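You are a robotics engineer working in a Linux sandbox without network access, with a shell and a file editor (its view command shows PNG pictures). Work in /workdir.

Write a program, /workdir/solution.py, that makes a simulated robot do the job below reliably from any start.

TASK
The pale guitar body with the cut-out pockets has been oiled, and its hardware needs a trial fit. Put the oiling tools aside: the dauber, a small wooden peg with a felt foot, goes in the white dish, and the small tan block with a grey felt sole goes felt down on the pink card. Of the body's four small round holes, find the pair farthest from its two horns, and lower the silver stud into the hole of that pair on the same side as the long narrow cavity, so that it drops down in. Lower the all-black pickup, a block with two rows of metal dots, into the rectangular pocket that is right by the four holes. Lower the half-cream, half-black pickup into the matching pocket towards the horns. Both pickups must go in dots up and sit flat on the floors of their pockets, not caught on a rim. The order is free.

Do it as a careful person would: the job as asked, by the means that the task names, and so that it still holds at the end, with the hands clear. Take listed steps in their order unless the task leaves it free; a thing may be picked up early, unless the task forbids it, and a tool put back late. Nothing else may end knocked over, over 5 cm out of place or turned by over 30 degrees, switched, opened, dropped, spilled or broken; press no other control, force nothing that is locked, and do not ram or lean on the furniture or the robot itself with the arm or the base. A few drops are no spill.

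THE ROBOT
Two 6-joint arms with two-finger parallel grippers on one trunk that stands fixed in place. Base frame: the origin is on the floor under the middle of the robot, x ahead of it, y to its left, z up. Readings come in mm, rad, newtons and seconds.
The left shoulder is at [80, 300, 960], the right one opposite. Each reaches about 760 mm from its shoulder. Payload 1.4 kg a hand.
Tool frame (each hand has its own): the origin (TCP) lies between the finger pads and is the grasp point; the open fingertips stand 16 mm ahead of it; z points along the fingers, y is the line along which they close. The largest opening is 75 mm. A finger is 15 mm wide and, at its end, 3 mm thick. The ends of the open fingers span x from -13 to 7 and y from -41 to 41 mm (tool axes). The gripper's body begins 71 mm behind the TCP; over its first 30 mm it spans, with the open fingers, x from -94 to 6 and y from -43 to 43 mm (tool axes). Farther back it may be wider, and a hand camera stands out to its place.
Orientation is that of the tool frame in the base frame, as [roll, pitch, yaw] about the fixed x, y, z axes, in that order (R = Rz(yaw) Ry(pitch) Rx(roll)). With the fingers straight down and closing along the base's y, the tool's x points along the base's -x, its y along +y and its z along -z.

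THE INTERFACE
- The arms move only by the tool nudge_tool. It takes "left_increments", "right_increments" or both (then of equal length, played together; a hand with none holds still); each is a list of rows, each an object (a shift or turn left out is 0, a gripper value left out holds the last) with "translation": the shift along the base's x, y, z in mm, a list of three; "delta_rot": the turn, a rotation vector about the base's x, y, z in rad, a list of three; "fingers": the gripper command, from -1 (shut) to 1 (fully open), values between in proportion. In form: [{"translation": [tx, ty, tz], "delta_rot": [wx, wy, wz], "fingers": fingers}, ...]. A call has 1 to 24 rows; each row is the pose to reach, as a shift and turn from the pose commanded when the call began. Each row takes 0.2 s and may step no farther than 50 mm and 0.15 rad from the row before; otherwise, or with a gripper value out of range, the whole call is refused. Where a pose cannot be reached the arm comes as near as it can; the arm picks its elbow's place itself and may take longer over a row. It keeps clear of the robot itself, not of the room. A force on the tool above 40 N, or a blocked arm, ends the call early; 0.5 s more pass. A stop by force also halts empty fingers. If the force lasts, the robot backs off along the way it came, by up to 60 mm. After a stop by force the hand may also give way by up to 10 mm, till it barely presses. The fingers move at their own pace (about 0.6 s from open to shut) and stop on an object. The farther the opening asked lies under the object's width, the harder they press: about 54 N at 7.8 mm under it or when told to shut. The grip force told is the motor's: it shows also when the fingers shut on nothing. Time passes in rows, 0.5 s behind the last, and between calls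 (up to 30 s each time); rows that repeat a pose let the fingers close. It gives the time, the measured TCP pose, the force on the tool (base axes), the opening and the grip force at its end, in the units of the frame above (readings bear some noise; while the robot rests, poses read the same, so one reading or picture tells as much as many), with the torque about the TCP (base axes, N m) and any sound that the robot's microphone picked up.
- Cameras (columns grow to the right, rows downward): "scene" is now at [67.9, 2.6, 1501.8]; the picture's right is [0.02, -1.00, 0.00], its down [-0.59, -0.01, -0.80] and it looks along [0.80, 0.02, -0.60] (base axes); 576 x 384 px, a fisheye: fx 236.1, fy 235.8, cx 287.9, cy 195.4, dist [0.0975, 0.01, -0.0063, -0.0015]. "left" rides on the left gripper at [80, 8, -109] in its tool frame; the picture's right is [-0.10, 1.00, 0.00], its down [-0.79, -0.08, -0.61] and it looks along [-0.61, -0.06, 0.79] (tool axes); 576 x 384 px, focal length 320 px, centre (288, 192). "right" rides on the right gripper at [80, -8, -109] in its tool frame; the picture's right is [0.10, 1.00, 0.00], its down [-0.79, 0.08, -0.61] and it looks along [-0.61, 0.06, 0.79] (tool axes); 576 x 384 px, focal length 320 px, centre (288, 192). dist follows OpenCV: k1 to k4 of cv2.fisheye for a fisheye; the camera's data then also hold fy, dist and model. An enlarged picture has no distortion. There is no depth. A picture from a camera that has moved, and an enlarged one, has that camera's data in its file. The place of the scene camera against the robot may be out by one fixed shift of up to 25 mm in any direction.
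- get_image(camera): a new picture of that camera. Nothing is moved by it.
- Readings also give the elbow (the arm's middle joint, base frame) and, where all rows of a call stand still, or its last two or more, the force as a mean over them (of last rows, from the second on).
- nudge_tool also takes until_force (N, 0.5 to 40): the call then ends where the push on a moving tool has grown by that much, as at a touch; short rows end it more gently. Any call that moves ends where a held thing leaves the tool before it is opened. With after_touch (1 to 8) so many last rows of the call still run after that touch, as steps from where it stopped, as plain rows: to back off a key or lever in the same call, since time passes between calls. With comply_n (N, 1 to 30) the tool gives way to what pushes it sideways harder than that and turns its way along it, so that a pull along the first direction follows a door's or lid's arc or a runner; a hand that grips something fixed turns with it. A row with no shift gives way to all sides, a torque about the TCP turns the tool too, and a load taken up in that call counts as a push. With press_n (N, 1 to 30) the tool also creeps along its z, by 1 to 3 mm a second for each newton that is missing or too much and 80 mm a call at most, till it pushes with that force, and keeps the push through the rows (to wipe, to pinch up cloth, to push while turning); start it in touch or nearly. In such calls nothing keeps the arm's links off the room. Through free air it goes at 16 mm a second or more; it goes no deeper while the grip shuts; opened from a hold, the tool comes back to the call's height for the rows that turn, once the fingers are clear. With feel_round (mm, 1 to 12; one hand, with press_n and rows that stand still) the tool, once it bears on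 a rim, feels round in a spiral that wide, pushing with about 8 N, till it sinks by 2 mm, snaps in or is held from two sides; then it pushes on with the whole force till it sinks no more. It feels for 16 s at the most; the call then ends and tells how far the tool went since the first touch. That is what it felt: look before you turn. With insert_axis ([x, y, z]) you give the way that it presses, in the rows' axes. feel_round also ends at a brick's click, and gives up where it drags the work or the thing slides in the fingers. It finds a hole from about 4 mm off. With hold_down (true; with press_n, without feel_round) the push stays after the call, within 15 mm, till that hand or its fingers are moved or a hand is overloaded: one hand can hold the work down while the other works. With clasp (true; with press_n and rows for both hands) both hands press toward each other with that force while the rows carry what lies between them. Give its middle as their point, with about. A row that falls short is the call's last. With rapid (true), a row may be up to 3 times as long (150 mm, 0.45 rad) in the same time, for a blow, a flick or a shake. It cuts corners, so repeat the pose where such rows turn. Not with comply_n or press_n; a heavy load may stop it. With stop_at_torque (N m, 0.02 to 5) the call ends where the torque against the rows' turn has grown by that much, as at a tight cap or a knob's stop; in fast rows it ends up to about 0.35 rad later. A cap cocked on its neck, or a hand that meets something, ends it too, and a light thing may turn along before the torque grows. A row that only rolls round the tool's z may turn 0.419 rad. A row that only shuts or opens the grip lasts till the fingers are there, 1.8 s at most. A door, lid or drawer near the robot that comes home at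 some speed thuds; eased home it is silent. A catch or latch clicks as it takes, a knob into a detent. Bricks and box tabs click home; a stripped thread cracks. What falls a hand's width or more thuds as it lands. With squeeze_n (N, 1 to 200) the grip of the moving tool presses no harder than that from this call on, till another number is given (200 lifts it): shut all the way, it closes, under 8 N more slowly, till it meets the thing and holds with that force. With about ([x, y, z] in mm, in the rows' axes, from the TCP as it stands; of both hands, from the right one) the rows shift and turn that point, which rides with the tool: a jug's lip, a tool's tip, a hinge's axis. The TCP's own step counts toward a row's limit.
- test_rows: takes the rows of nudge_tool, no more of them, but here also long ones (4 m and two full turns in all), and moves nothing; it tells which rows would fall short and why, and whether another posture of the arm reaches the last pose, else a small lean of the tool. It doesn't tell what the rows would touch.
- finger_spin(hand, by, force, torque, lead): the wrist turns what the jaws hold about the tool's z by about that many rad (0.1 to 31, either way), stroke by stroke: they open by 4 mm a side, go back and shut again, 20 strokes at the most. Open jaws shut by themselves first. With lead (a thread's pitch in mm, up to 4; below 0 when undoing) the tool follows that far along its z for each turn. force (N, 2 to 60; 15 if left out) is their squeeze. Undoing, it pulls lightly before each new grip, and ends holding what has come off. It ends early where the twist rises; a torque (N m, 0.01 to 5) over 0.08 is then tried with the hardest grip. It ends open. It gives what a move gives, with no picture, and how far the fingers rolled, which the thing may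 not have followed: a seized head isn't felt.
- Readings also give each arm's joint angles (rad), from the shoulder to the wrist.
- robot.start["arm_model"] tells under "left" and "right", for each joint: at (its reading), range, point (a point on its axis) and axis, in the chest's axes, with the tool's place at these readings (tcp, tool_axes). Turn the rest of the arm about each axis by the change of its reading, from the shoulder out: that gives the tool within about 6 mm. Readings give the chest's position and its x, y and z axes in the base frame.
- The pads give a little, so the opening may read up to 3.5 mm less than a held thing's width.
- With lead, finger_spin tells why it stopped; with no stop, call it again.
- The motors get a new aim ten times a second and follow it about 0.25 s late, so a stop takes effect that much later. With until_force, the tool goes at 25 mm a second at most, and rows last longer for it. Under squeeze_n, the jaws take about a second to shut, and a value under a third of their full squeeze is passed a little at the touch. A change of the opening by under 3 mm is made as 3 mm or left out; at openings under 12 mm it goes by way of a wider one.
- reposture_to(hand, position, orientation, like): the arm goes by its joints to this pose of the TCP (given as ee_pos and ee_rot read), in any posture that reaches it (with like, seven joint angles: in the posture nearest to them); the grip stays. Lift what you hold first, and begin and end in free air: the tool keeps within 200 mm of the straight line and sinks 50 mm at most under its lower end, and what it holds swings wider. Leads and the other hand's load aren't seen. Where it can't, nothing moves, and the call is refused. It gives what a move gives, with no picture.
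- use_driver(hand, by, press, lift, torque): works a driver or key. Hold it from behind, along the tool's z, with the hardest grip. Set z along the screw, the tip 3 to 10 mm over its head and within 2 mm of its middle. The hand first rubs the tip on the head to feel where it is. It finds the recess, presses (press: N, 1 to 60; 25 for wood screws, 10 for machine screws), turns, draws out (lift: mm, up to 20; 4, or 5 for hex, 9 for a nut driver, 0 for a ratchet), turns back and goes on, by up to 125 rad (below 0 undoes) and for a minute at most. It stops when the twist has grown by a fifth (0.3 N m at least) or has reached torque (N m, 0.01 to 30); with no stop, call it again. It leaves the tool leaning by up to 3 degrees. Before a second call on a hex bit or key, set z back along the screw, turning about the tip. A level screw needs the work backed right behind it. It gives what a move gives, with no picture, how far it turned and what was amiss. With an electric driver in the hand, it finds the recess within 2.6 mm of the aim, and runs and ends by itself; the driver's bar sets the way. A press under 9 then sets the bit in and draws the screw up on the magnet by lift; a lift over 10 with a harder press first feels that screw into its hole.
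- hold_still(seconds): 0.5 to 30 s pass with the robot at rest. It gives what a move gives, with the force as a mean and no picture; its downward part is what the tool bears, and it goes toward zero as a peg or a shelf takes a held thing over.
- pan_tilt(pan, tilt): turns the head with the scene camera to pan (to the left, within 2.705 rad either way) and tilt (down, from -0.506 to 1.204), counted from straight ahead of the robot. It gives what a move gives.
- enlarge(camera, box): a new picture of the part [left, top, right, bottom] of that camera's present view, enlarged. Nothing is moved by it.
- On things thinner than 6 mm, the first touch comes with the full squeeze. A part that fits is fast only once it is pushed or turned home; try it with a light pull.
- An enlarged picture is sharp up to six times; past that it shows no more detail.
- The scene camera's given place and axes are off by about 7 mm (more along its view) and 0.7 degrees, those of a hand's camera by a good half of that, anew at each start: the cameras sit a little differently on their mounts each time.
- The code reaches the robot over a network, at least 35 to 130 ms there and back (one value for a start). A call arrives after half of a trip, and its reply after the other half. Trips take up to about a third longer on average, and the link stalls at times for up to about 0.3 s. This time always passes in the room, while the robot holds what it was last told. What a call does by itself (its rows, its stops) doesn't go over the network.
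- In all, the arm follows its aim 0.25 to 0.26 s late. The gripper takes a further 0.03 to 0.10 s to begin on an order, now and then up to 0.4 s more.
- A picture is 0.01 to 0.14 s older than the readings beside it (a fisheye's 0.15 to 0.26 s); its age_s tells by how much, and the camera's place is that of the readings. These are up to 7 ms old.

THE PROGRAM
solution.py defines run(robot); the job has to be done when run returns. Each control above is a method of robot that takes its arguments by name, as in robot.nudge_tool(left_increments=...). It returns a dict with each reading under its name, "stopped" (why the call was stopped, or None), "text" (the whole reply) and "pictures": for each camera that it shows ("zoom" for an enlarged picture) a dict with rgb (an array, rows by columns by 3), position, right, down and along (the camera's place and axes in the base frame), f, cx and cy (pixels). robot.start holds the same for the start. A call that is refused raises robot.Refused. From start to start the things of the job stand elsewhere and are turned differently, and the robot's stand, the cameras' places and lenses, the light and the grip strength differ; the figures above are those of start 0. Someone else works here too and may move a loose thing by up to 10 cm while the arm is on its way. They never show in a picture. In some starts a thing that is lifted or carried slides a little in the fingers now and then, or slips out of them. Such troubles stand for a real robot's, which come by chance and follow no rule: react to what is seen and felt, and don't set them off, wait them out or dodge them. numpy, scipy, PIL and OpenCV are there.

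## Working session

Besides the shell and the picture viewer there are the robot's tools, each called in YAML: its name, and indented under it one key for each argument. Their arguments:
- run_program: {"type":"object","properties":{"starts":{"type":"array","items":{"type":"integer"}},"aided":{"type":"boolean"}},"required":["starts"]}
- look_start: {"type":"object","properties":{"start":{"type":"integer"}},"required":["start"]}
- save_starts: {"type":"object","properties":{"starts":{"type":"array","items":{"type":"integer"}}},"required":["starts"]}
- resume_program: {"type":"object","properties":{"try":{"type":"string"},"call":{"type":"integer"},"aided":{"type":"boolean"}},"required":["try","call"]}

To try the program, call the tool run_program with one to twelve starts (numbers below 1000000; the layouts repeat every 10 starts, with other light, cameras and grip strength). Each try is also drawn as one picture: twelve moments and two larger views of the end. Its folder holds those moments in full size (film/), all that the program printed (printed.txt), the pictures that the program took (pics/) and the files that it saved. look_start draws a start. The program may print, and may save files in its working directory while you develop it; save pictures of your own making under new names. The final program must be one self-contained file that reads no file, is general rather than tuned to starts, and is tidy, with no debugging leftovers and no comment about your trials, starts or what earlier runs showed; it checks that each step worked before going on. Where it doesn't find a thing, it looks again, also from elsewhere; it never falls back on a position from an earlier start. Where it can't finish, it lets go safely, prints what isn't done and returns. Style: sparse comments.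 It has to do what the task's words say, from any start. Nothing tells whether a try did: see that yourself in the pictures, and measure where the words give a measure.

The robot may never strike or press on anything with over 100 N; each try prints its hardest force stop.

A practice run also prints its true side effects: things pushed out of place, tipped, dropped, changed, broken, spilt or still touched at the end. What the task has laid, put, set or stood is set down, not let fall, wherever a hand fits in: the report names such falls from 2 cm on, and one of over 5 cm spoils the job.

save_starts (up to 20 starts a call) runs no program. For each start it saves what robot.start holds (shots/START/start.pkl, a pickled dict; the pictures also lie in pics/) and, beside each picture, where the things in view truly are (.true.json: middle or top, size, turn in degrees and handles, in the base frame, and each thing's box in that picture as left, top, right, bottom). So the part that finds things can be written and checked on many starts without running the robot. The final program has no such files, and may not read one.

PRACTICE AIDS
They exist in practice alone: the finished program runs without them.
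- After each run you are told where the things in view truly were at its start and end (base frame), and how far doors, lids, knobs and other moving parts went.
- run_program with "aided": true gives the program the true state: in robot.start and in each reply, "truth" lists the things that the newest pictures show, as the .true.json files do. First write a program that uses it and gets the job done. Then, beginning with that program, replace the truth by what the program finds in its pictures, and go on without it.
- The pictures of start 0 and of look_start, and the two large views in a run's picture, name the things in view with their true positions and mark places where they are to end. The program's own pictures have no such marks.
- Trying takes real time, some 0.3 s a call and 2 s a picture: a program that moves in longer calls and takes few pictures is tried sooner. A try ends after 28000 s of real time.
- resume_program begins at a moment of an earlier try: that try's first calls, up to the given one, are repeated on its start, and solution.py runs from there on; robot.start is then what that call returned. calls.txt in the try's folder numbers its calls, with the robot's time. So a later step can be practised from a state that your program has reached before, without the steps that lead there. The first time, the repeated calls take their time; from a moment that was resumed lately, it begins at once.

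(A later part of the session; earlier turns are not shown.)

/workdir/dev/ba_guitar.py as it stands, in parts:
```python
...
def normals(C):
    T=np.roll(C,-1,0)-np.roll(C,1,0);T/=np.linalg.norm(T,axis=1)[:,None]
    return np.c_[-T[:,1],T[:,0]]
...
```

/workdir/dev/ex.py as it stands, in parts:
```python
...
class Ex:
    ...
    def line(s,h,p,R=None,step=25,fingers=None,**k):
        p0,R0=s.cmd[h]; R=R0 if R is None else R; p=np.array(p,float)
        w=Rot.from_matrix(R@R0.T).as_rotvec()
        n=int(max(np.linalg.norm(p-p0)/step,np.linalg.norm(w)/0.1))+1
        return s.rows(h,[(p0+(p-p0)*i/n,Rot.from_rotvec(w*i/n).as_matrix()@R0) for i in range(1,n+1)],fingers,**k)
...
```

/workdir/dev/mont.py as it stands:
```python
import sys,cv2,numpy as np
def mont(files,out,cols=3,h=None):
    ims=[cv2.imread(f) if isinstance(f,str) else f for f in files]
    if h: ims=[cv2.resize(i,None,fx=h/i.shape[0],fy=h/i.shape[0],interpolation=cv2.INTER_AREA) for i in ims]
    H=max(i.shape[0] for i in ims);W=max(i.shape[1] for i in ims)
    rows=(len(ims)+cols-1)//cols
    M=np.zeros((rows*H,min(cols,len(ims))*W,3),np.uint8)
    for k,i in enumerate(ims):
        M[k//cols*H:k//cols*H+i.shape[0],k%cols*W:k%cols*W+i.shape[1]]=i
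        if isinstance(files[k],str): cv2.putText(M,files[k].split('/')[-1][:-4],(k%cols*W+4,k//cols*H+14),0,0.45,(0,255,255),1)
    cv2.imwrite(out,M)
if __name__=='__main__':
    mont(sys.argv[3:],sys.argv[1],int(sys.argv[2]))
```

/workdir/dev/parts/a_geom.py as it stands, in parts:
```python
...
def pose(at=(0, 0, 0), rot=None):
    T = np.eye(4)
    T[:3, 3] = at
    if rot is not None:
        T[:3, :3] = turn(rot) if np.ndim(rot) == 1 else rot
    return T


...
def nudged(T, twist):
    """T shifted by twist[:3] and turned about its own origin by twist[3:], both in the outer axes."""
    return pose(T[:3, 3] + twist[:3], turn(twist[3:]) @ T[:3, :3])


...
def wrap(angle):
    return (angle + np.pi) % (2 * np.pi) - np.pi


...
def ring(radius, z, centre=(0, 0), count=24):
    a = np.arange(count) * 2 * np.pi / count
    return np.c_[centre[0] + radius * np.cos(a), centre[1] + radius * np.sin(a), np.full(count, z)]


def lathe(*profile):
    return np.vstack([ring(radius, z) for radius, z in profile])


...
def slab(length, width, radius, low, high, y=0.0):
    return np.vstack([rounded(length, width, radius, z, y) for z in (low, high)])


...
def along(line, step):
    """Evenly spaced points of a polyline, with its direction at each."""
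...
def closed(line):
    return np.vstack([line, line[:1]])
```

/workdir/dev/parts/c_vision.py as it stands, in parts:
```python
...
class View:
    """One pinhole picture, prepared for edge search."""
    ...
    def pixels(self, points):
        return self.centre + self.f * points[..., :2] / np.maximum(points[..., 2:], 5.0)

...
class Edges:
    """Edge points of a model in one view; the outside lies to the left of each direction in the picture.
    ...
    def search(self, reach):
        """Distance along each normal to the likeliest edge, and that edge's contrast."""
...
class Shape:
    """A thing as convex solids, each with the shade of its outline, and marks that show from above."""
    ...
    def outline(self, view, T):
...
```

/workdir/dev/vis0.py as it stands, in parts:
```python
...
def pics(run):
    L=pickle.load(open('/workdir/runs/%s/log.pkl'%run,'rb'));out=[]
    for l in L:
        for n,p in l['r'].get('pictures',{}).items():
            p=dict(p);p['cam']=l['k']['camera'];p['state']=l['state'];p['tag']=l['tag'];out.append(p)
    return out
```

View /workdir/m.png

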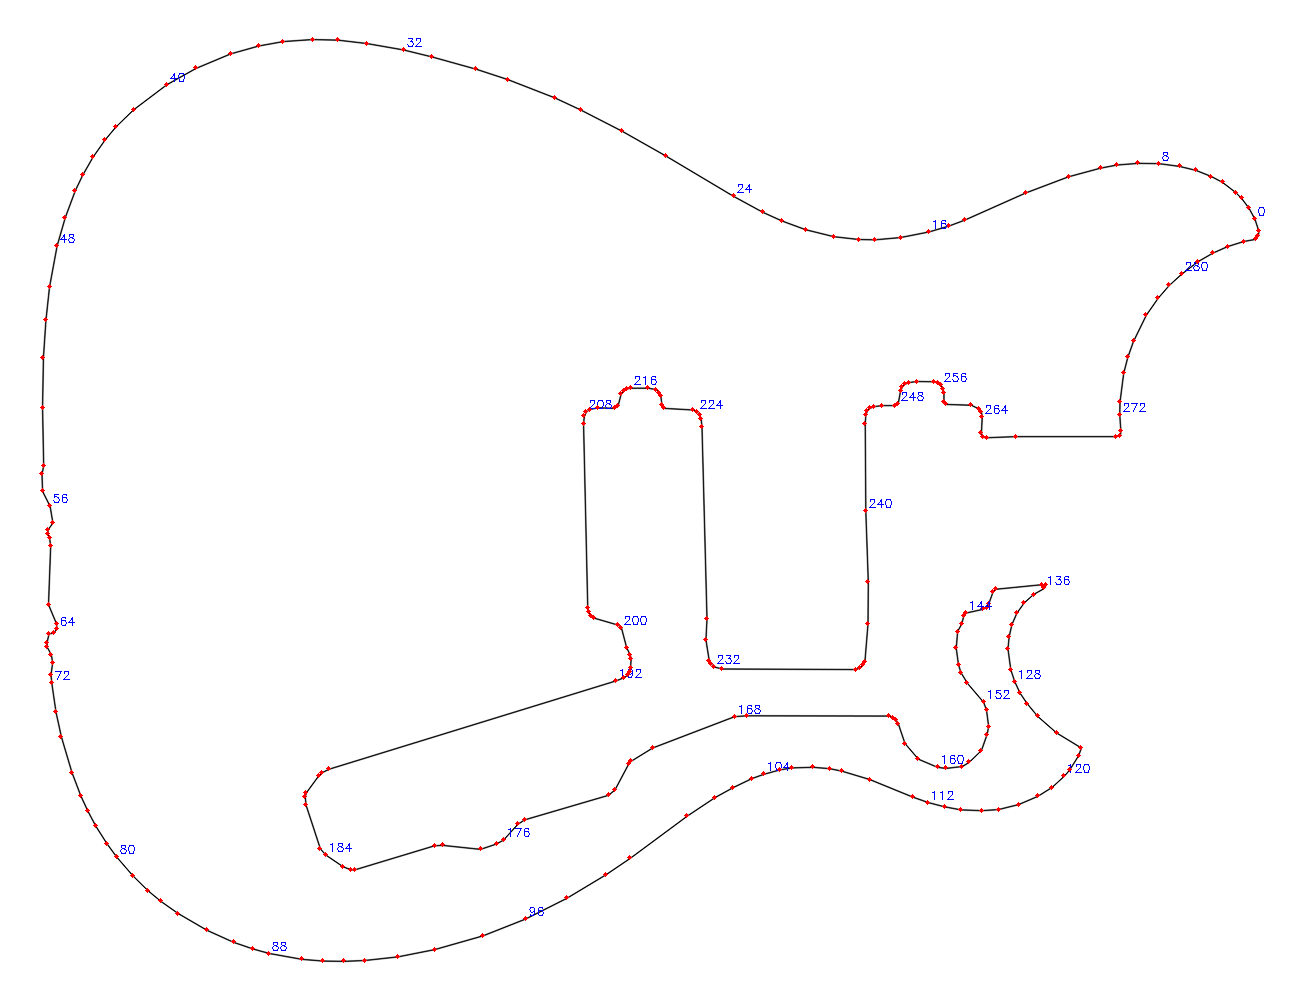

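```bash
cd /workdir/dev; python3 - <<'E'
import numpy as np,cv2,textwrap
C=np.array(open('outline.txt').read().split(),float).reshape(-1,2)
keep=[i for i in range(len(C)) if not (54<=i<=71)]
C=C[keep]
C=np.vstack([C[:54],[[-100,2169],[-330,2162],[-500,2155]],C[54:]])
A=cv2.approxPolyDP(C.astype(np.float32).reshape(-1,1,2),1.5,True)[:,0].astype(int)
print(len(A))
open('outline2.txt','w').write('\n'.join(textwrap.wrap(' '.join('%d,%d'%tuple(p) for p in A),118)))
E
cat > mkmodels.py <<'E'
src=open('/workdir/dev/models_src.py').read()
open('/workdir/dev/parts/d_models.py','w').write(src.replace('@OUTLINE@',open('/workdir/dev/outline2.txt').read().strip()))
E
cat > models_src.py <<'E'


# ---------------------------------------------------------------- the things of the job, each in its own frame

BENCH, TOP, FLOOR = 900.0, 942.0, 924.0  # heights of the bench, the guitar's top and its pickup pockets' floors
ANY, LIGHTER, DARKER = (0, 0, 0), (1, 0, 0), (-1, 0, 0)

# Edge of the guitar's top face in tenths of a millimetre; the horns point along -y, the long cavity lies at -x.
CONTOUR = np.array([pair.split(",") for pair in """
@OUTLINE@
""".split()], float) / 10
HOLES = np.array([[-47.0, 85.6], [34.4, 87.3], [-42.6, 41.5], [31.1, 49.3]])
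HOLE_RADIUS = 4.9

# Seen edges of one finger in the tool's frame, with y counted outward from its pad.
FINGER = np.array([[5.99, 25.02, -53.7], [5.78, 7.59, -11.8], [5.62, 2.79, 15.63], [5.27, 0, 15.07], [-5.99, 0, 15.0],
                   [-26.58, 0.24, -9.74]])


def guitar_edges(step):
    rims = [closed(ring(HOLE_RADIUS, 0, hole)[::-1]) for hole in HOLES]
    lines = [along(closed(np.c_[CONTOUR, np.zeros(len(CONTOUR))]), step)] + [along(rim, step / 2) for rim in rims]
    points, directions = (np.vstack(column) for column in zip(*lines))
    return points, -directions, np.tile(DARKER, (len(points), 1)).astype(float)
E
python3 mkmodels.py
cat > lib.py <<'E'
import glob,sys,pickle
sys.path.insert(0,'/workdir/dev')
for f in sorted(glob.glob('/workdir/dev/parts/*.py')): exec(compile(open(f).read(),f,'exec'))
from mont import mont
np.set_printoptions(precision=2,suppress=True,linewidth=200)
def draw(view,edges,im=None,colour=(0,0,255),n=0):
    im=view.rgb[...,::-1].copy() if im is None else im
    for u,nn in zip(edges.pixels,edges.normals):
        cv2.circle(im,tuple((u*16).astype(int)),10,colour,-1,cv2.LINE_AA,4)
        if n: cv2.line(im,tuple((u*16).astype(int)),tuple(((u+n*nn)*16).astype(int)),colour,1,cv2.LINE_AA,4)
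    return im
E
cat > t1.py <<'E'
from lib import *
from vis0 import pics
import time
G={'005_start8':(569,-6),'006_start8':(569,-6),'006_start7':(569,-56),'005_start2':(569,-56),'005_start6':(619,-106)}
GE=guitar_edges(3.0)
gm=lambda v,T:Edges(v,T,*GE)
out={}
ims=[]
for run,g in G.items():
    P=pics(run);W=pose((*g,TOP))
    V=[View(p) for p in P if p['cam']=='scene' and 'dist' not in p and p['tag']!='side']
    t=time.time()
    x,cov,q=fit(V[:3],[gm],lambda x:[inv(nudged(V[0].told,x))@W],np.diag(np.r_[[20.]*3,[1*DEG]*3]**2),[12,12,8,8,6,4,3,2],shift=(48,3))
    print(run,x[:3],x[3:]/DEG,np.sqrt(np.diag(cov))[:3],q,time.time()-t)
    out[run,'scene']=nudged(V[0].told,x)
    if len(ims)<1: ims.append(draw(V[0],gm(V[0],inv(out[run,'scene'])@W),n=4))
    for i,p in enumerate(P):
        if p['tag'] in('stud','dauber','block') and p['f']<330:
            v=View(p);best=None
            for roll in (-6,-3,0,3,6):
                s=np.r_[0,0,0,v.told[:3,2]*roll*DEG]
                r=fit([v],[gm],lambda x:[inv(nudged(v.told,x))@W],np.diag(np.r_[[10.]*3,[3*DEG]*3]**2),[16,16,12,12,8,8,6,4,3,2],start=s,shift=(48,3))
                if best is None or r[2][0][1]>best[2][0][1]: best=r
            x,cov,q=best
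            print('  ',p['tag'],x[:3],x[3:]/DEG,np.sqrt(np.diag(cov))[:3],q)
            out[run,i]=nudged(v.told,x);ims.append(draw(v,gm(v,inv(out[run,i])@W)))
pickle.dump(out,open('cams.pkl','wb'))
mont(ims,'../m.png',3)
E
python3 t1.py
```

```text
272
005_start8 [ 17.13   7.2  -15.85] [-0.92  0.35 -0.59] [0.37 0.88 0.66] [(np.float64(0.9709051724137931), 1802)] 0.36531853675842285
006_start8 [ 17.35   7.33 -15.45] [-0.91  0.38 -0.61] [0.37 0.87 0.65] [(np.float64(0.9703504043126685), 1800)] 0.2923698425292969
   stud [ 8.47 -3.22  1.27] [-0.38  0.86  0.72] [0.86 1.23 0.68] [(np.float64(0.7185929648241206), 286)]
   dauber [ 9.36 -3.52  0.44] [-0.5   0.99  0.64] [0.36 0.47 0.53] [(np.float64(0.8857715430861723), 442)]
   block [8.18 0.89 0.14] [1.05 4.11 2.64] [0.34 0.93 0.72] [(np.float64(0.8027681660899654), 232)]
006_start7 [  4.76   7.74 -13.27] [ 0.21 -0.07 -0.94] [0.38 0.91 0.7 ] [(np.float64(0.9717333333333333), 1822)] 0.31940698623657227
   stud [-14.91   2.64  -2.01] [ 2.82 -3.9  -1.44] [2.   1.5  0.86] [(np.float64(0.7180616740088106), 326)]
   dauber [-19.4    4.67  -1.12] [ 3.23 -3.19 -2.49] [0.51 0.66 0.61] [(np.float64(0.9457943925233645), 506)]
   block [-11.02  -1.26  -1.78] [-0.28 -2.08 -1.7 ] [0.37 0.8  0.66] [(np.float64(0.8984375), 345)]
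005_start2 [-0.36 21.26 -6.65] [ 0.51 -0.24 -1.01] [0.37 0.91 0.71] [(np.float64(0.9714889123548046), 1840)] 0.3273036479949951
005_start6 [-0.13  4.98 -3.56] [-0.52  0.67 -0.98] [0.38 1.01 0.8 ] [(np.float64(0.9694576092680358), 1841)] 0.31333494186401367
```

View /workdir/m.png

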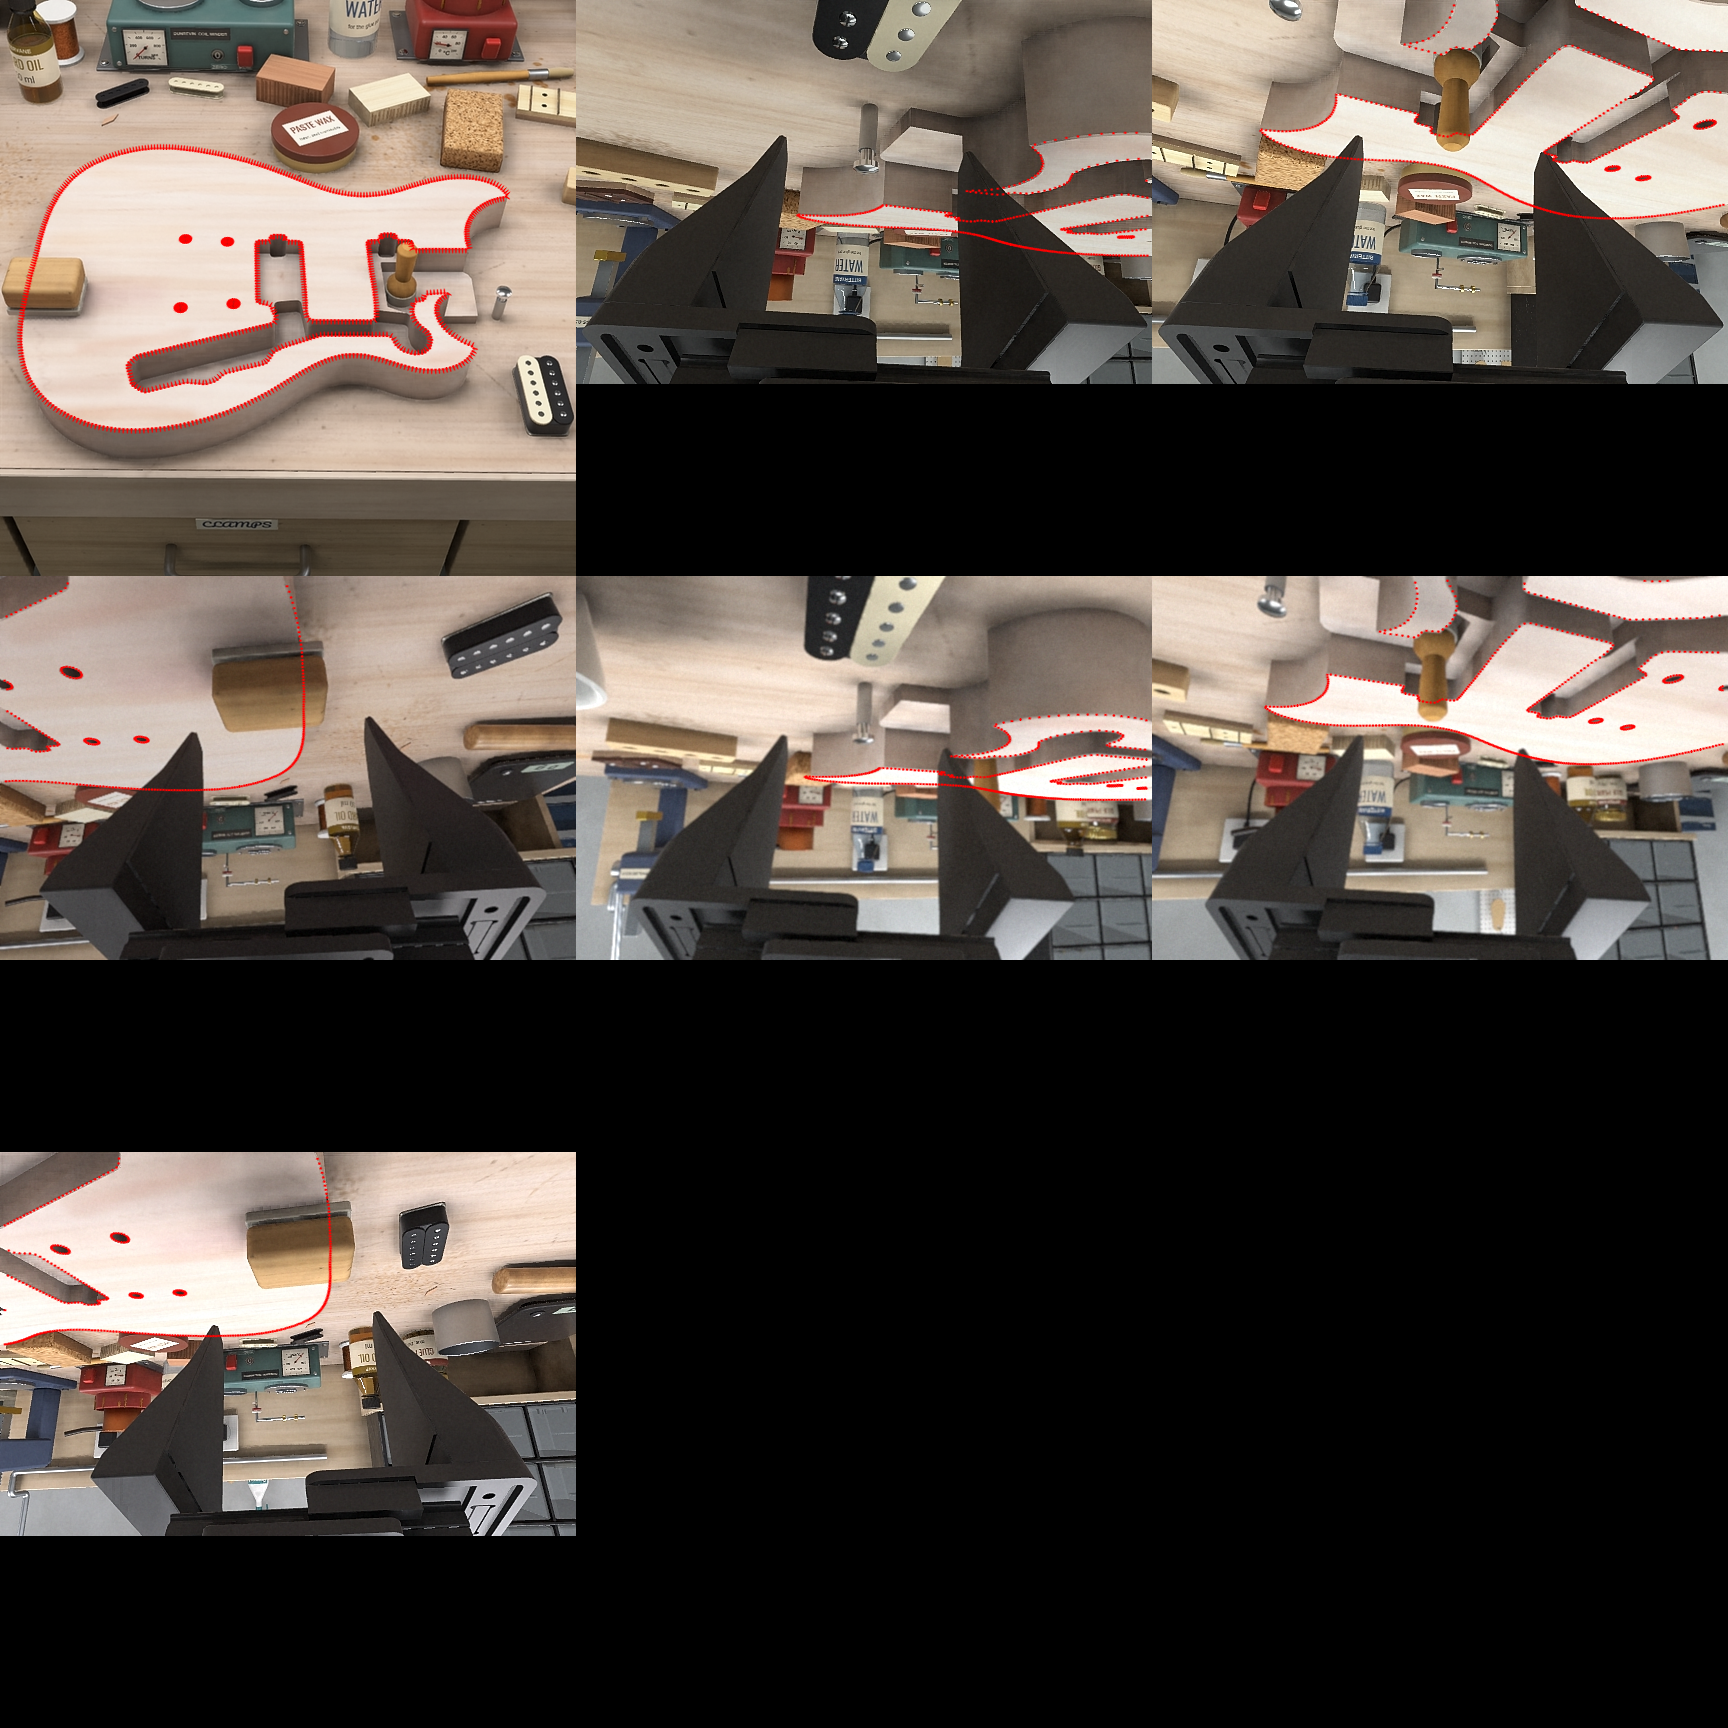

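```bash
cd /workdir/dev; cat > t2.py <<'E'
from lib import *
from vis0 import pics
from scipy.optimize import least_squares
from scipy.spatial import cKDTree
import json
cams=pickle.load(open('cams.pkl','rb'))
def truth(run,name):
    s=int(run.split('start')[1])
    for t in json.load(open(f'../shots/{s}/pics/000_scene.true.json'))['things']:
        if name in t['name']: return t
def stud(p):
    r0,c,r,h1,rn,h2,rh,h3,rt,H=p
    return Shape([(lathe((r0,0),(r,c),(r,h1)),ANY),(lathe((rn,h1),(rn,h2)),ANY),(lathe((rh,h2),(rh,h3),(rt,H)),ANY)])
def dauber(p):
    rf,hf,r1,h1,r2,h2,r3,h3,r4,r5,h5,r6,H=p;w=(0.3,-0.3,-0.9)
    return Shape([(lathe((rf,0),(rf,hf)),ANY),(lathe((r1,hf),(r1,h1),(r2,h2),(r3,h3)),w),(lathe((r4,h3),(r5,h5),(r6,H)),w)])
def block(p):
    L,W,r,hf,l,w,rr,a,b,H=p;s=(0.3,-0.3,-0.9)
    return Shape([(slab(L,W,r,0,hf),ANY),(np.vstack([slab(l-2*a,w-2*a,max(rr-a,.5),hf,H),slab(l,w,rr,hf+b,H-b)]),s)])
def pickup(p,cream):
    L,W,r,hp,h1,l,w,H,y,pitch,rd,yd=p
    dots=[(ring(rd,H,((i-2.5)*pitch,s*yd),10),ANY) for i in range(6) for s in (1,-1)]
    return Shape([(slab(L,W,r,hp,h1),LIGHTER),(slab(l,w,w/2,h1,H,-y),LIGHTER),(slab(l,w,w/2,h1,H,y),ANY if cream else LIGHTER)],dots)
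def dish(p):
    r0,r1,H,ri,h=p
    return Shape([(lathe((r0,0),(r1,H-h),(r1,H)),ANY)],[(ring(ri,H),ANY)])
JOBS={
'stud':(lambda p,k:stud(p),[3.4,1.3,4.5,24,3.15,30.5,6.5,33.5,3,36.5],[('stud','005_start8',5),('stud','005_start2',5),('stud','005_start6',5),('stud','005_start8',4),('stud','006_start8',19),('stud','006_start7',19)]),
'dauber':(lambda p,k:dauber(p),[13.5,8,13.5,15,11.5,21,7,26,6,7.5,60,4,64],[('dauber','005_start8',4),('dauber','005_start2',4),('dauber','005_start6',4),('dauber','006_start8',21),('dauber','006_start7',21)]),
'block':(lambda p,k:block(p),[60,40,2,6,58,38,4,2.5,3,32],[('waxing','005_start8',8),('waxing','005_start2',8),('waxing','005_start6',8),('waxing','006_start8',41),('waxing','006_start7',41)]),
'pickup':(lambda p,k:pickup(p,k=='cream'),[65,32,7,1.2,16,66,16.5,17.6,8.4,9.8,2.4,8.4],[(k,r,i) for r in('005_start8','005_start2','005_start6') for k,i in(('black p',6),('cream',7))]+[(k,r,i) for r in('006_start8','006_start7') for k,i in(('cream',23),('cream',25),('black p',43))]),
'dish':(lambda p,k:dish(p),[27,36.5,37,33,2],[('dish',r,9) for r in('005_start8','005_start2','005_start6')]),
}
name=sys.argv[1];make,p0,items=JOBS[name];p0=np.array(p0,float);p=p0.copy()
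obs=[];cache={}
for k,run,i in items:
    if run not in cache: cache[run]=pics(run)
    pic=cache[run][i];v=View(pic);t=truth(run,k)
    yaw=t['yaw']+(90 if name=='pickup' else 0)
    O=pose((*t['centre'][:2],t['foot_top_z'][0]),UP*yaw*DEG)
    if pic['cam']=='scene': C=cams[run,'scene'];sig=np.r_[2,2,.1,1e-4,1e-4,1*DEG]
    elif (run,i-1) in cams: C=cams[run,i-1];sig=np.r_[1.,1.,.5,.3*DEG,.3*DEG,1*DEG]
    else:
        j=20 if pic['cam']=='right' else 40
        told=View(cache[run][j]).told;C=v.told@inv(told)@cams[run,j];sig=np.r_[5.,5.,4,1*DEG,1*DEG,2*DEG]
    sh=make(p,k);model=lambda v,T:Edges(v,T,*sh.outline(v,T))
    x,_,q=fit([v],[model],lambda x:[inv(C)@nudged(O,x)],np.diag(sig**2),[10,10,8,8,6,6,4,4],shift=(40,2))
    obs.append(dict(k=k,v=v,O=O,C=C,sig=sig,x=x))
n=len(p)
for reach in (6,5,4,3,3,2.5):
    for o in obs:
        T=inv(o['C'])@nudged(o['O'],o['x']);e=Edges(o['v'],T,*make(p,o['k']).outline(o['v'],T));m,c=e.search(reach)
        ok=c>1.0;o['m']=(e.pixels+e.normals*m[:,None])[ok];o['n']=e.normals[ok];o['w']=np.minimum(c[ok]/4,1)**.5
    def one(p,o,x):
        T=inv(o['C'])@nudged(o['O'],x);e=Edges(o['v'],T,*make(p,o['k']).outline(o['v'],T))
        _,j=cKDTree(np.c_[e.pixels,6*e.normals]).query(np.c_[o['m'],6*o['n']])
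        return ((o['m']-e.pixels[j])*e.normals[j]).sum(1)*o['w']
    for it in range(2):
        N=n+6*len(obs);A=np.zeros((N,N));b=np.zeros(N);A[:n,:n]=np.eye(n)*.3;b[:n]=-.3*(p-p0);rs=[]
        for k,o in enumerate(obs):
            r=one(p,o,o['x']);J=np.zeros((len(r),N));rs.append(np.median(np.abs(r)))
            for j in range(n):
                d=np.zeros(n);d[j]=.05;J[:,j]=np.clip((one(p+d,o,o['x'])-one(p-d,o,o['x']))/.1,-15,15)
            for j in range(6):
                d=np.zeros(6);d[j]=.03 if j<3 else 1e-3;J[:,n+6*k+j]=(one(p,o,o['x']+d)-one(p,o,o['x']-d))/(2*d[j])
            w=1/(1+(3*r/reach)**2)**2;A+=J.T@(J*w[:,None]);b-=J.T@(w*r)
            sl=slice(n+6*k,n+6*k+6);A[sl,sl]+=np.diag(1/o['sig']**2);b[sl]-=o['x']/o['sig']**2
        d=np.linalg.solve(A,b);p=p+d[:n]
        for k,o in enumerate(obs): o['x']=o['x']+d[n+6*k:n+6*k+6]
print(name,p,np.array(rs))
ims=[]
for o in obs:
    print(o['x'][:3],o['x'][3:]/DEG)
    T=inv(o['C'])@nudged(o['O'],o['x']);e=Edges(o['v'],T,*make(p,o['k']).outline(o['v'],T))
    c=(e.pixels.min(0)+e.pixels.max(0))/2;s=380/(np.ptp(e.pixels,axis=0).max()+20)
    im=cv2.warpAffine(o['v'].rgb[...,::-1],np.array([[s,0,192-s*c[0]],[0,s,192-s*c[1]]]),(384,384),flags=cv2.INTER_CUBIC)
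    for u in (e.pixels-c)*s+192: cv2.circle(im,tuple((u*16).astype(int)),10,(0,0,255),-1,cv2.LINE_AA,4)
    ims.append(im)
pickle.dump(ims,open('/tmp/ims_%s.pkl'%name,'wb'))
E
(python3 t2.py stud; python3 t2.py dauber;python3 t2.py dish) > /tmp/a.txt 2>&1 & (python3 t2.py pickup; python3 t2.py block) > /tmp/b.txt 2>&1; wait; cat /tmp/a.txt /tmp/b.txt
python3 - <<'E'
import pickle,sys
sys.path.insert(0,'/workdir/dev')
from mont import mont
L=lambda n:pickle.load(open('/tmp/ims_%s.pkl'%n,'rb'))
mont([L('stud')[i] for i in (0,2,4,5)]+[L('dauber')[i] for i in (0,3,4)]+L('dish')[:2]+[L('block')[i] for i in (0,3,4)]+[L('pickup')[i] for i in (0,1,6,7,8,9,10,11)],'/workdir/m.png',5)
E
```

```text
stud [ 3.91  1.05  4.57 24.91  3.21 31.81  6.45 34.64  3.74 36.51] [0.2  0.24 0.5  0.21 0.31 0.27]
[-2.42  0.74 -0.01] [-0.   0.  -0.1]
[-2.55  0.63 -0.01] [-0.    0.   -0.02]
[ 2.59  4.11 -0.  ] [-0.  0.  0.]
[-2.51  0.71 -0.01] [-0.    0.   -0.11]
[-2.77  1.26  0.49] [-0.26  0.02 -0.04]
[ 0.54  3.96 -0.2 ] [-0.23 -0.07  0.21]
dauber [12.8  10.33 12.97 17.69 11.42 20.5   7.69 25.69  6.99  8.95 59.78  5.17 63.83] [0.35 0.23 0.27 0.42 0.28]
[-1.35  0.87 -0.  ] [-0.    0.   -0.05]
[-1.64  0.87  0.  ] [-0.    0.    0.09]
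[-1.49  0.79 -0.  ] [-0.   0.   0.1]
[-1.1   1.53 -0.37] [ 0.   -0.06  0.06]
[-0.7   1.38 -0.28] [-0.03  0.05 -0.11]
Traceback (most recent call last):
  File "/workdir/dev/t2.py", line 39, in <module>
    yaw=t['yaw']+(90 if name=='pickup' else 0)
        ~^^^^^^^
TypeError: 'NoneType' object is not subscriptable
Traceback (most recent call last):
  File "/workdir/dev/t2.py", line 39, in <module>
    yaw=t['yaw']+(90 if name=='pickup' else 0)
        ~^^^^^^^
TypeError: 'NoneType' object is not subscriptable
block [60.31 39.47  0.84  9.39 59.22 38.15  3.16  3.51  4.27 33.38] [0.3  0.29 0.34 0.18 0.19]
[2.13 0.97 0.01] [-0.   -0.   -0.74]
[2.43 1.06 0.01] [-0.   -0.   -1.01]
[1.9  0.94 0.01] [-0.   -0.   -0.86]
[ 1.37  0.67 -0.47] [-0.01 -0.06 -0.72]
[ 0.71  1.14 -0.15] [-0.06 -0.12 -0.82]Traceback (most recent call last):
  File "<stdin>", line 5, in <module>
  File "<stdin>", line 4, in <lambda>
FileNotFoundError: [Errno 2] No such file or directory: '/tmp/ims_dish.pkl'
```

View /workdir/m.png

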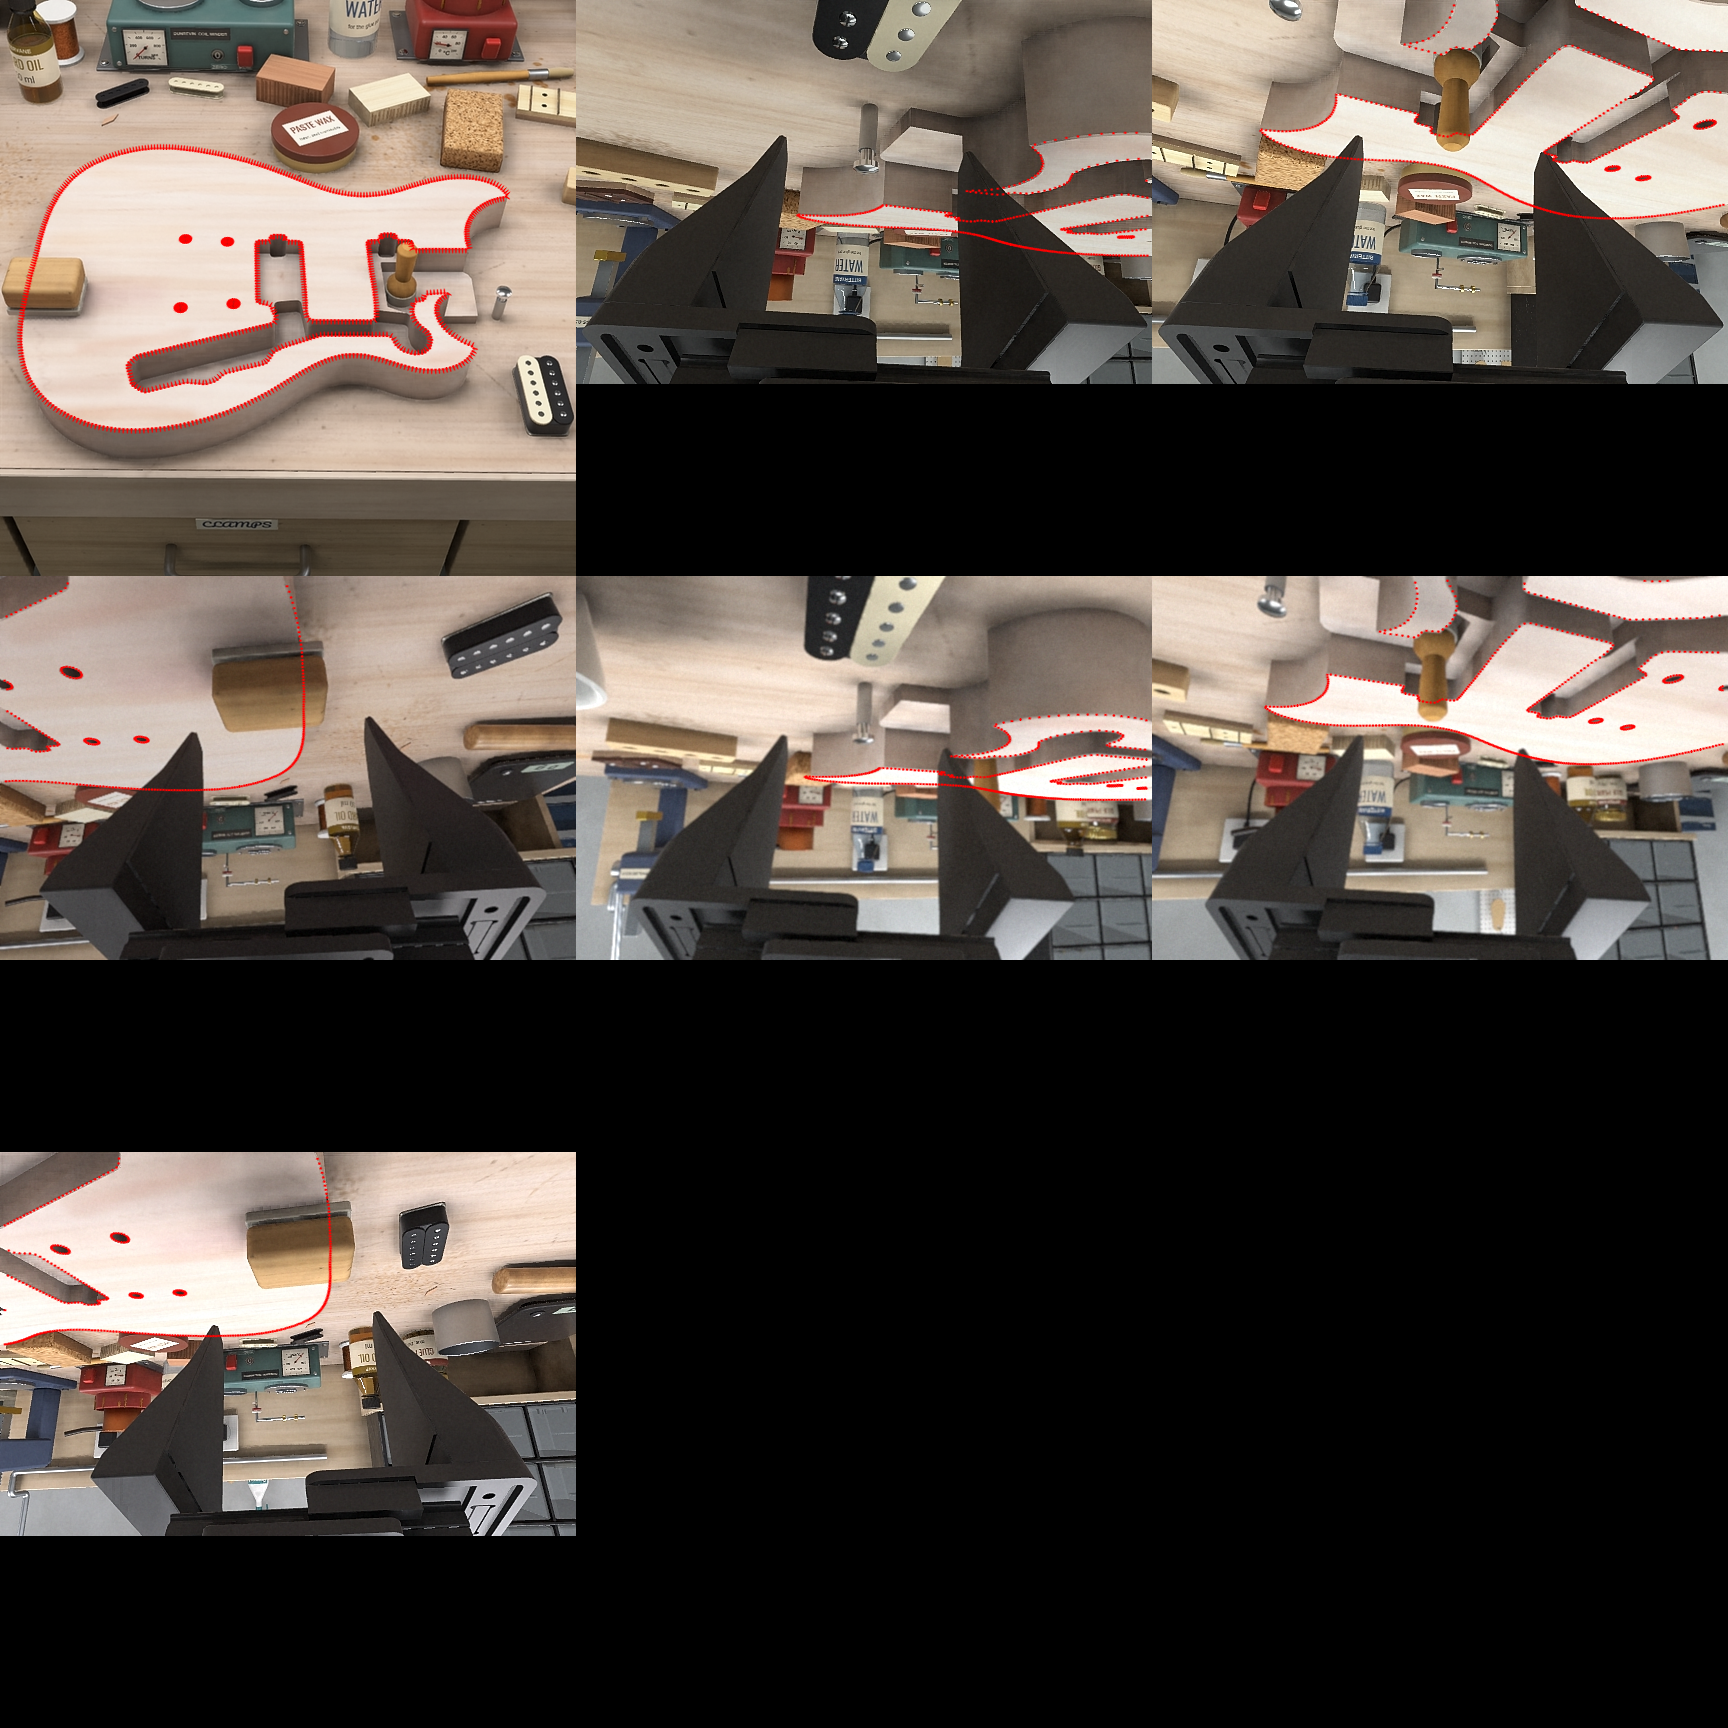

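```bash
cd /workdir/dev; python3 - <<'E'
import json,glob,pickle
T={}
for s in range(20):
    for c in ('scene','left','right'):
        for t in json.load(open(f'../shots/{s}/pics/000_{c}.true.json'))['things']:
            T.setdefault(s%10,{}).setdefault(t['name'],[]).append(t)
for l in range(10):
    g=T[l]['guitar body'][0]['centre']
    print(l,g[:2],end=' ')
    for n in ('bridge stud','black pickup','white oil dish','build card','cream striped pickup'):
        print(n[:8],{(t['centre'][0]-g[0],t['centre'][1]-g[1],t['yaw']) for t in T[l].get(n,[])},end=' ')
    print()
pickle.dump({l:{n:v[0] for n,v in d.items()} for l,d in T.items()},open('truth.pkl','wb'))
E
grep -h -i -A12 "truly\|true" ../runs/005_start6/printed.txt | head -30
```

```text
0 [619.0, -56.0] bridge s {(-19.0, -194.0, -90.0)} black pi {(-57.0, 323.0, 22.0)} white oi {(51.0, -300.0, 178.0)} build ca {(-128.0, 500.0, -108.0)} cream st {(-109.0, -214.0, -90.0)} 
1 [569.0, -56.0] bridge s {(-19.0, -194.0, -90.0)} black pi {(-2.0, 384.0, -121.0)} white oi set() build ca {(-109.0, 503.0, 138.0)} cream st {(-109.0, -214.0, -90.0)} 
2 [569.0, -56.0] bridge s {(-19.0, -194.0, -90.0)} black pi {(-95.0, 367.0, -49.0)} white oi set() build ca {(-27.0, 492.0, -59.0)} cream st {(-109.0, -214.0, -90.0)} 
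3 [619.0, -6.0] bridge s set() black pi set() white oi {(17.0, -326.0, 49.0)} build ca {(-131.0, 373.0, -72.0)} cream st {(-109.0, -214.0, -90.0)} 
4 [619.0, -6.0] bridge s {(-19.0, -194.0, -90.0)} black pi {(-26.0, 266.0, 95.0)} white oi set() build ca {(-117.0, 421.0, 172.0)} cream st {(-109.0, -214.0, -90.0)} 
5 [569.0, -56.0] bridge s {(-19.0, -194.0, -90.0)} black pi {(-101.0, 371.0, 127.0)} white oi {(22.0, -375.0, -80.0)} build ca {(-130.0, 484.0, 177.0)} cream st {(-109.0, -214.0, -90.0)} 
6 [619.0, -106.0] bridge s {(-19.0, -194.0, -90.0)} black pi {(67.0, 336.0, -19.0)} white oi set() build ca {(14.0, 455.0, 88.0)} cream st set() 
7 [569.0, -56.0] bridge s {(-19.0, -194.0, -90.0)} black pi {(43.0, 299.0, 103.0)} white oi {(-72.0, -339.0, -118.0)} build ca {(-87.0, 505.0, 67.0)} cream st {(-109.0, -214.0, -90.0)} 
8 [569.0, -6.0] bridge s {(-19.0, -194.0, -90.0)} black pi {(-10.0, 357.0, 31.0)} white oi {(15.0, -444.0, 3.0)} build ca {(-122.0, 308.0, 76.0)} cream st {(-109.0, -214.0, -90.0)} 
9 [569.0, -56.0] bridge s {(-19.0, -194.0, -90.0)} black pi {(-100.0, 343.0, -159.0)} white oi {(-22.0, -314.0, -52.0)} build ca {(-122.0, 541.0, -134.0)} cream st {(-109.0, -214.0, -90.0)} 
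```

```bash
cd /workdir/dev; python3 - <<'E'
s=open('t2.py').read()
s=s.replace("""    for t in json.load(open(f'../shots/{s}/pics/000_scene.true.json'))['things']:
        if name in t['name']: return t""","""    for t in pickle.load(open('truth.pkl','rb'))[s].values():
        if name in t['name']: return t
    if name=='cream': return dict(centre=[510,-320],foot_top_z=[900],yaw=-90)""")
s=s.replace("[('dish',r,9) for r in('005_start8','005_start2','005_start6')]","[('dish','005_start8',9)]")
open('t2.py','w').write(s)
E
(python3 t2.py dish) > /tmp/a.txt 2>&1 & (python3 t2.py pickup) > /tmp/b.txt 2>&1; wait; cat /tmp/a.txt /tmp/b.txt
python3 - <<'E'
import pickle,sys
sys.path.insert(0,'/workdir/dev')
from mont import mont
L=lambda n:pickle.load(open('/tmp/ims_%s.pkl'%n,'rb'))
mont([L('stud')[i] for i in (0,2,4,5)]+[L('dauber')[i] for i in (0,3,4)]+L('dish')[:1]+[L('block')[i] for i in (0,3,4)]+[L('pickup')[i] for i in (0,1,2,6,7,8,9,10,11)],'/workdir/m.png',5)
E
```

```text
dish [26.42 36.97 35.8  34.41  3.45] [0.25]
[-5.06  0.   -0.01] [-0.    0.   -0.24]
pickup [66.03 33.51  6.83  2.31 16.41 65.66 16.68 19.06  8.69  9.93  2.37  8.65] [0.39 0.21 0.4  0.19 0.38 0.18 0.24 0.37 0.27 0.36 0.28 0.34]
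[ 3.31  0.3  -0.  ] [-0.    0.   -0.74]
[-2.93  1.99  0.02] [ 0.    0.   -0.57]
[4.56 2.13 0.02] [ 0.    0.   -0.52]
[-2.99  2.08 -0.  ] [ 0.    0.   -0.64]
[ 3.03 -0.4  -0.01] [-0.    0.   -0.44]
[-2.62  1.97 -0.01] [ 0.   0.  -0.6]
[-3.21 -1.4   0.72] [-0.31  0.84 -0.69]
[-2.86  1.16 -0.59] [ 0.61  0.57 -0.71]
[ 3.24 10.6   0.65] [ 1.53 -0.42 -0.93]
[-1.5   3.55  4.9 ] [-0.12  0.83 -0.55]
[-2.46  4.87 -5.19] [ 0.24  0.65 -0.51]
[ 1.26 -1.57  0.19] [ 0.11  0.58 -0.84]
```

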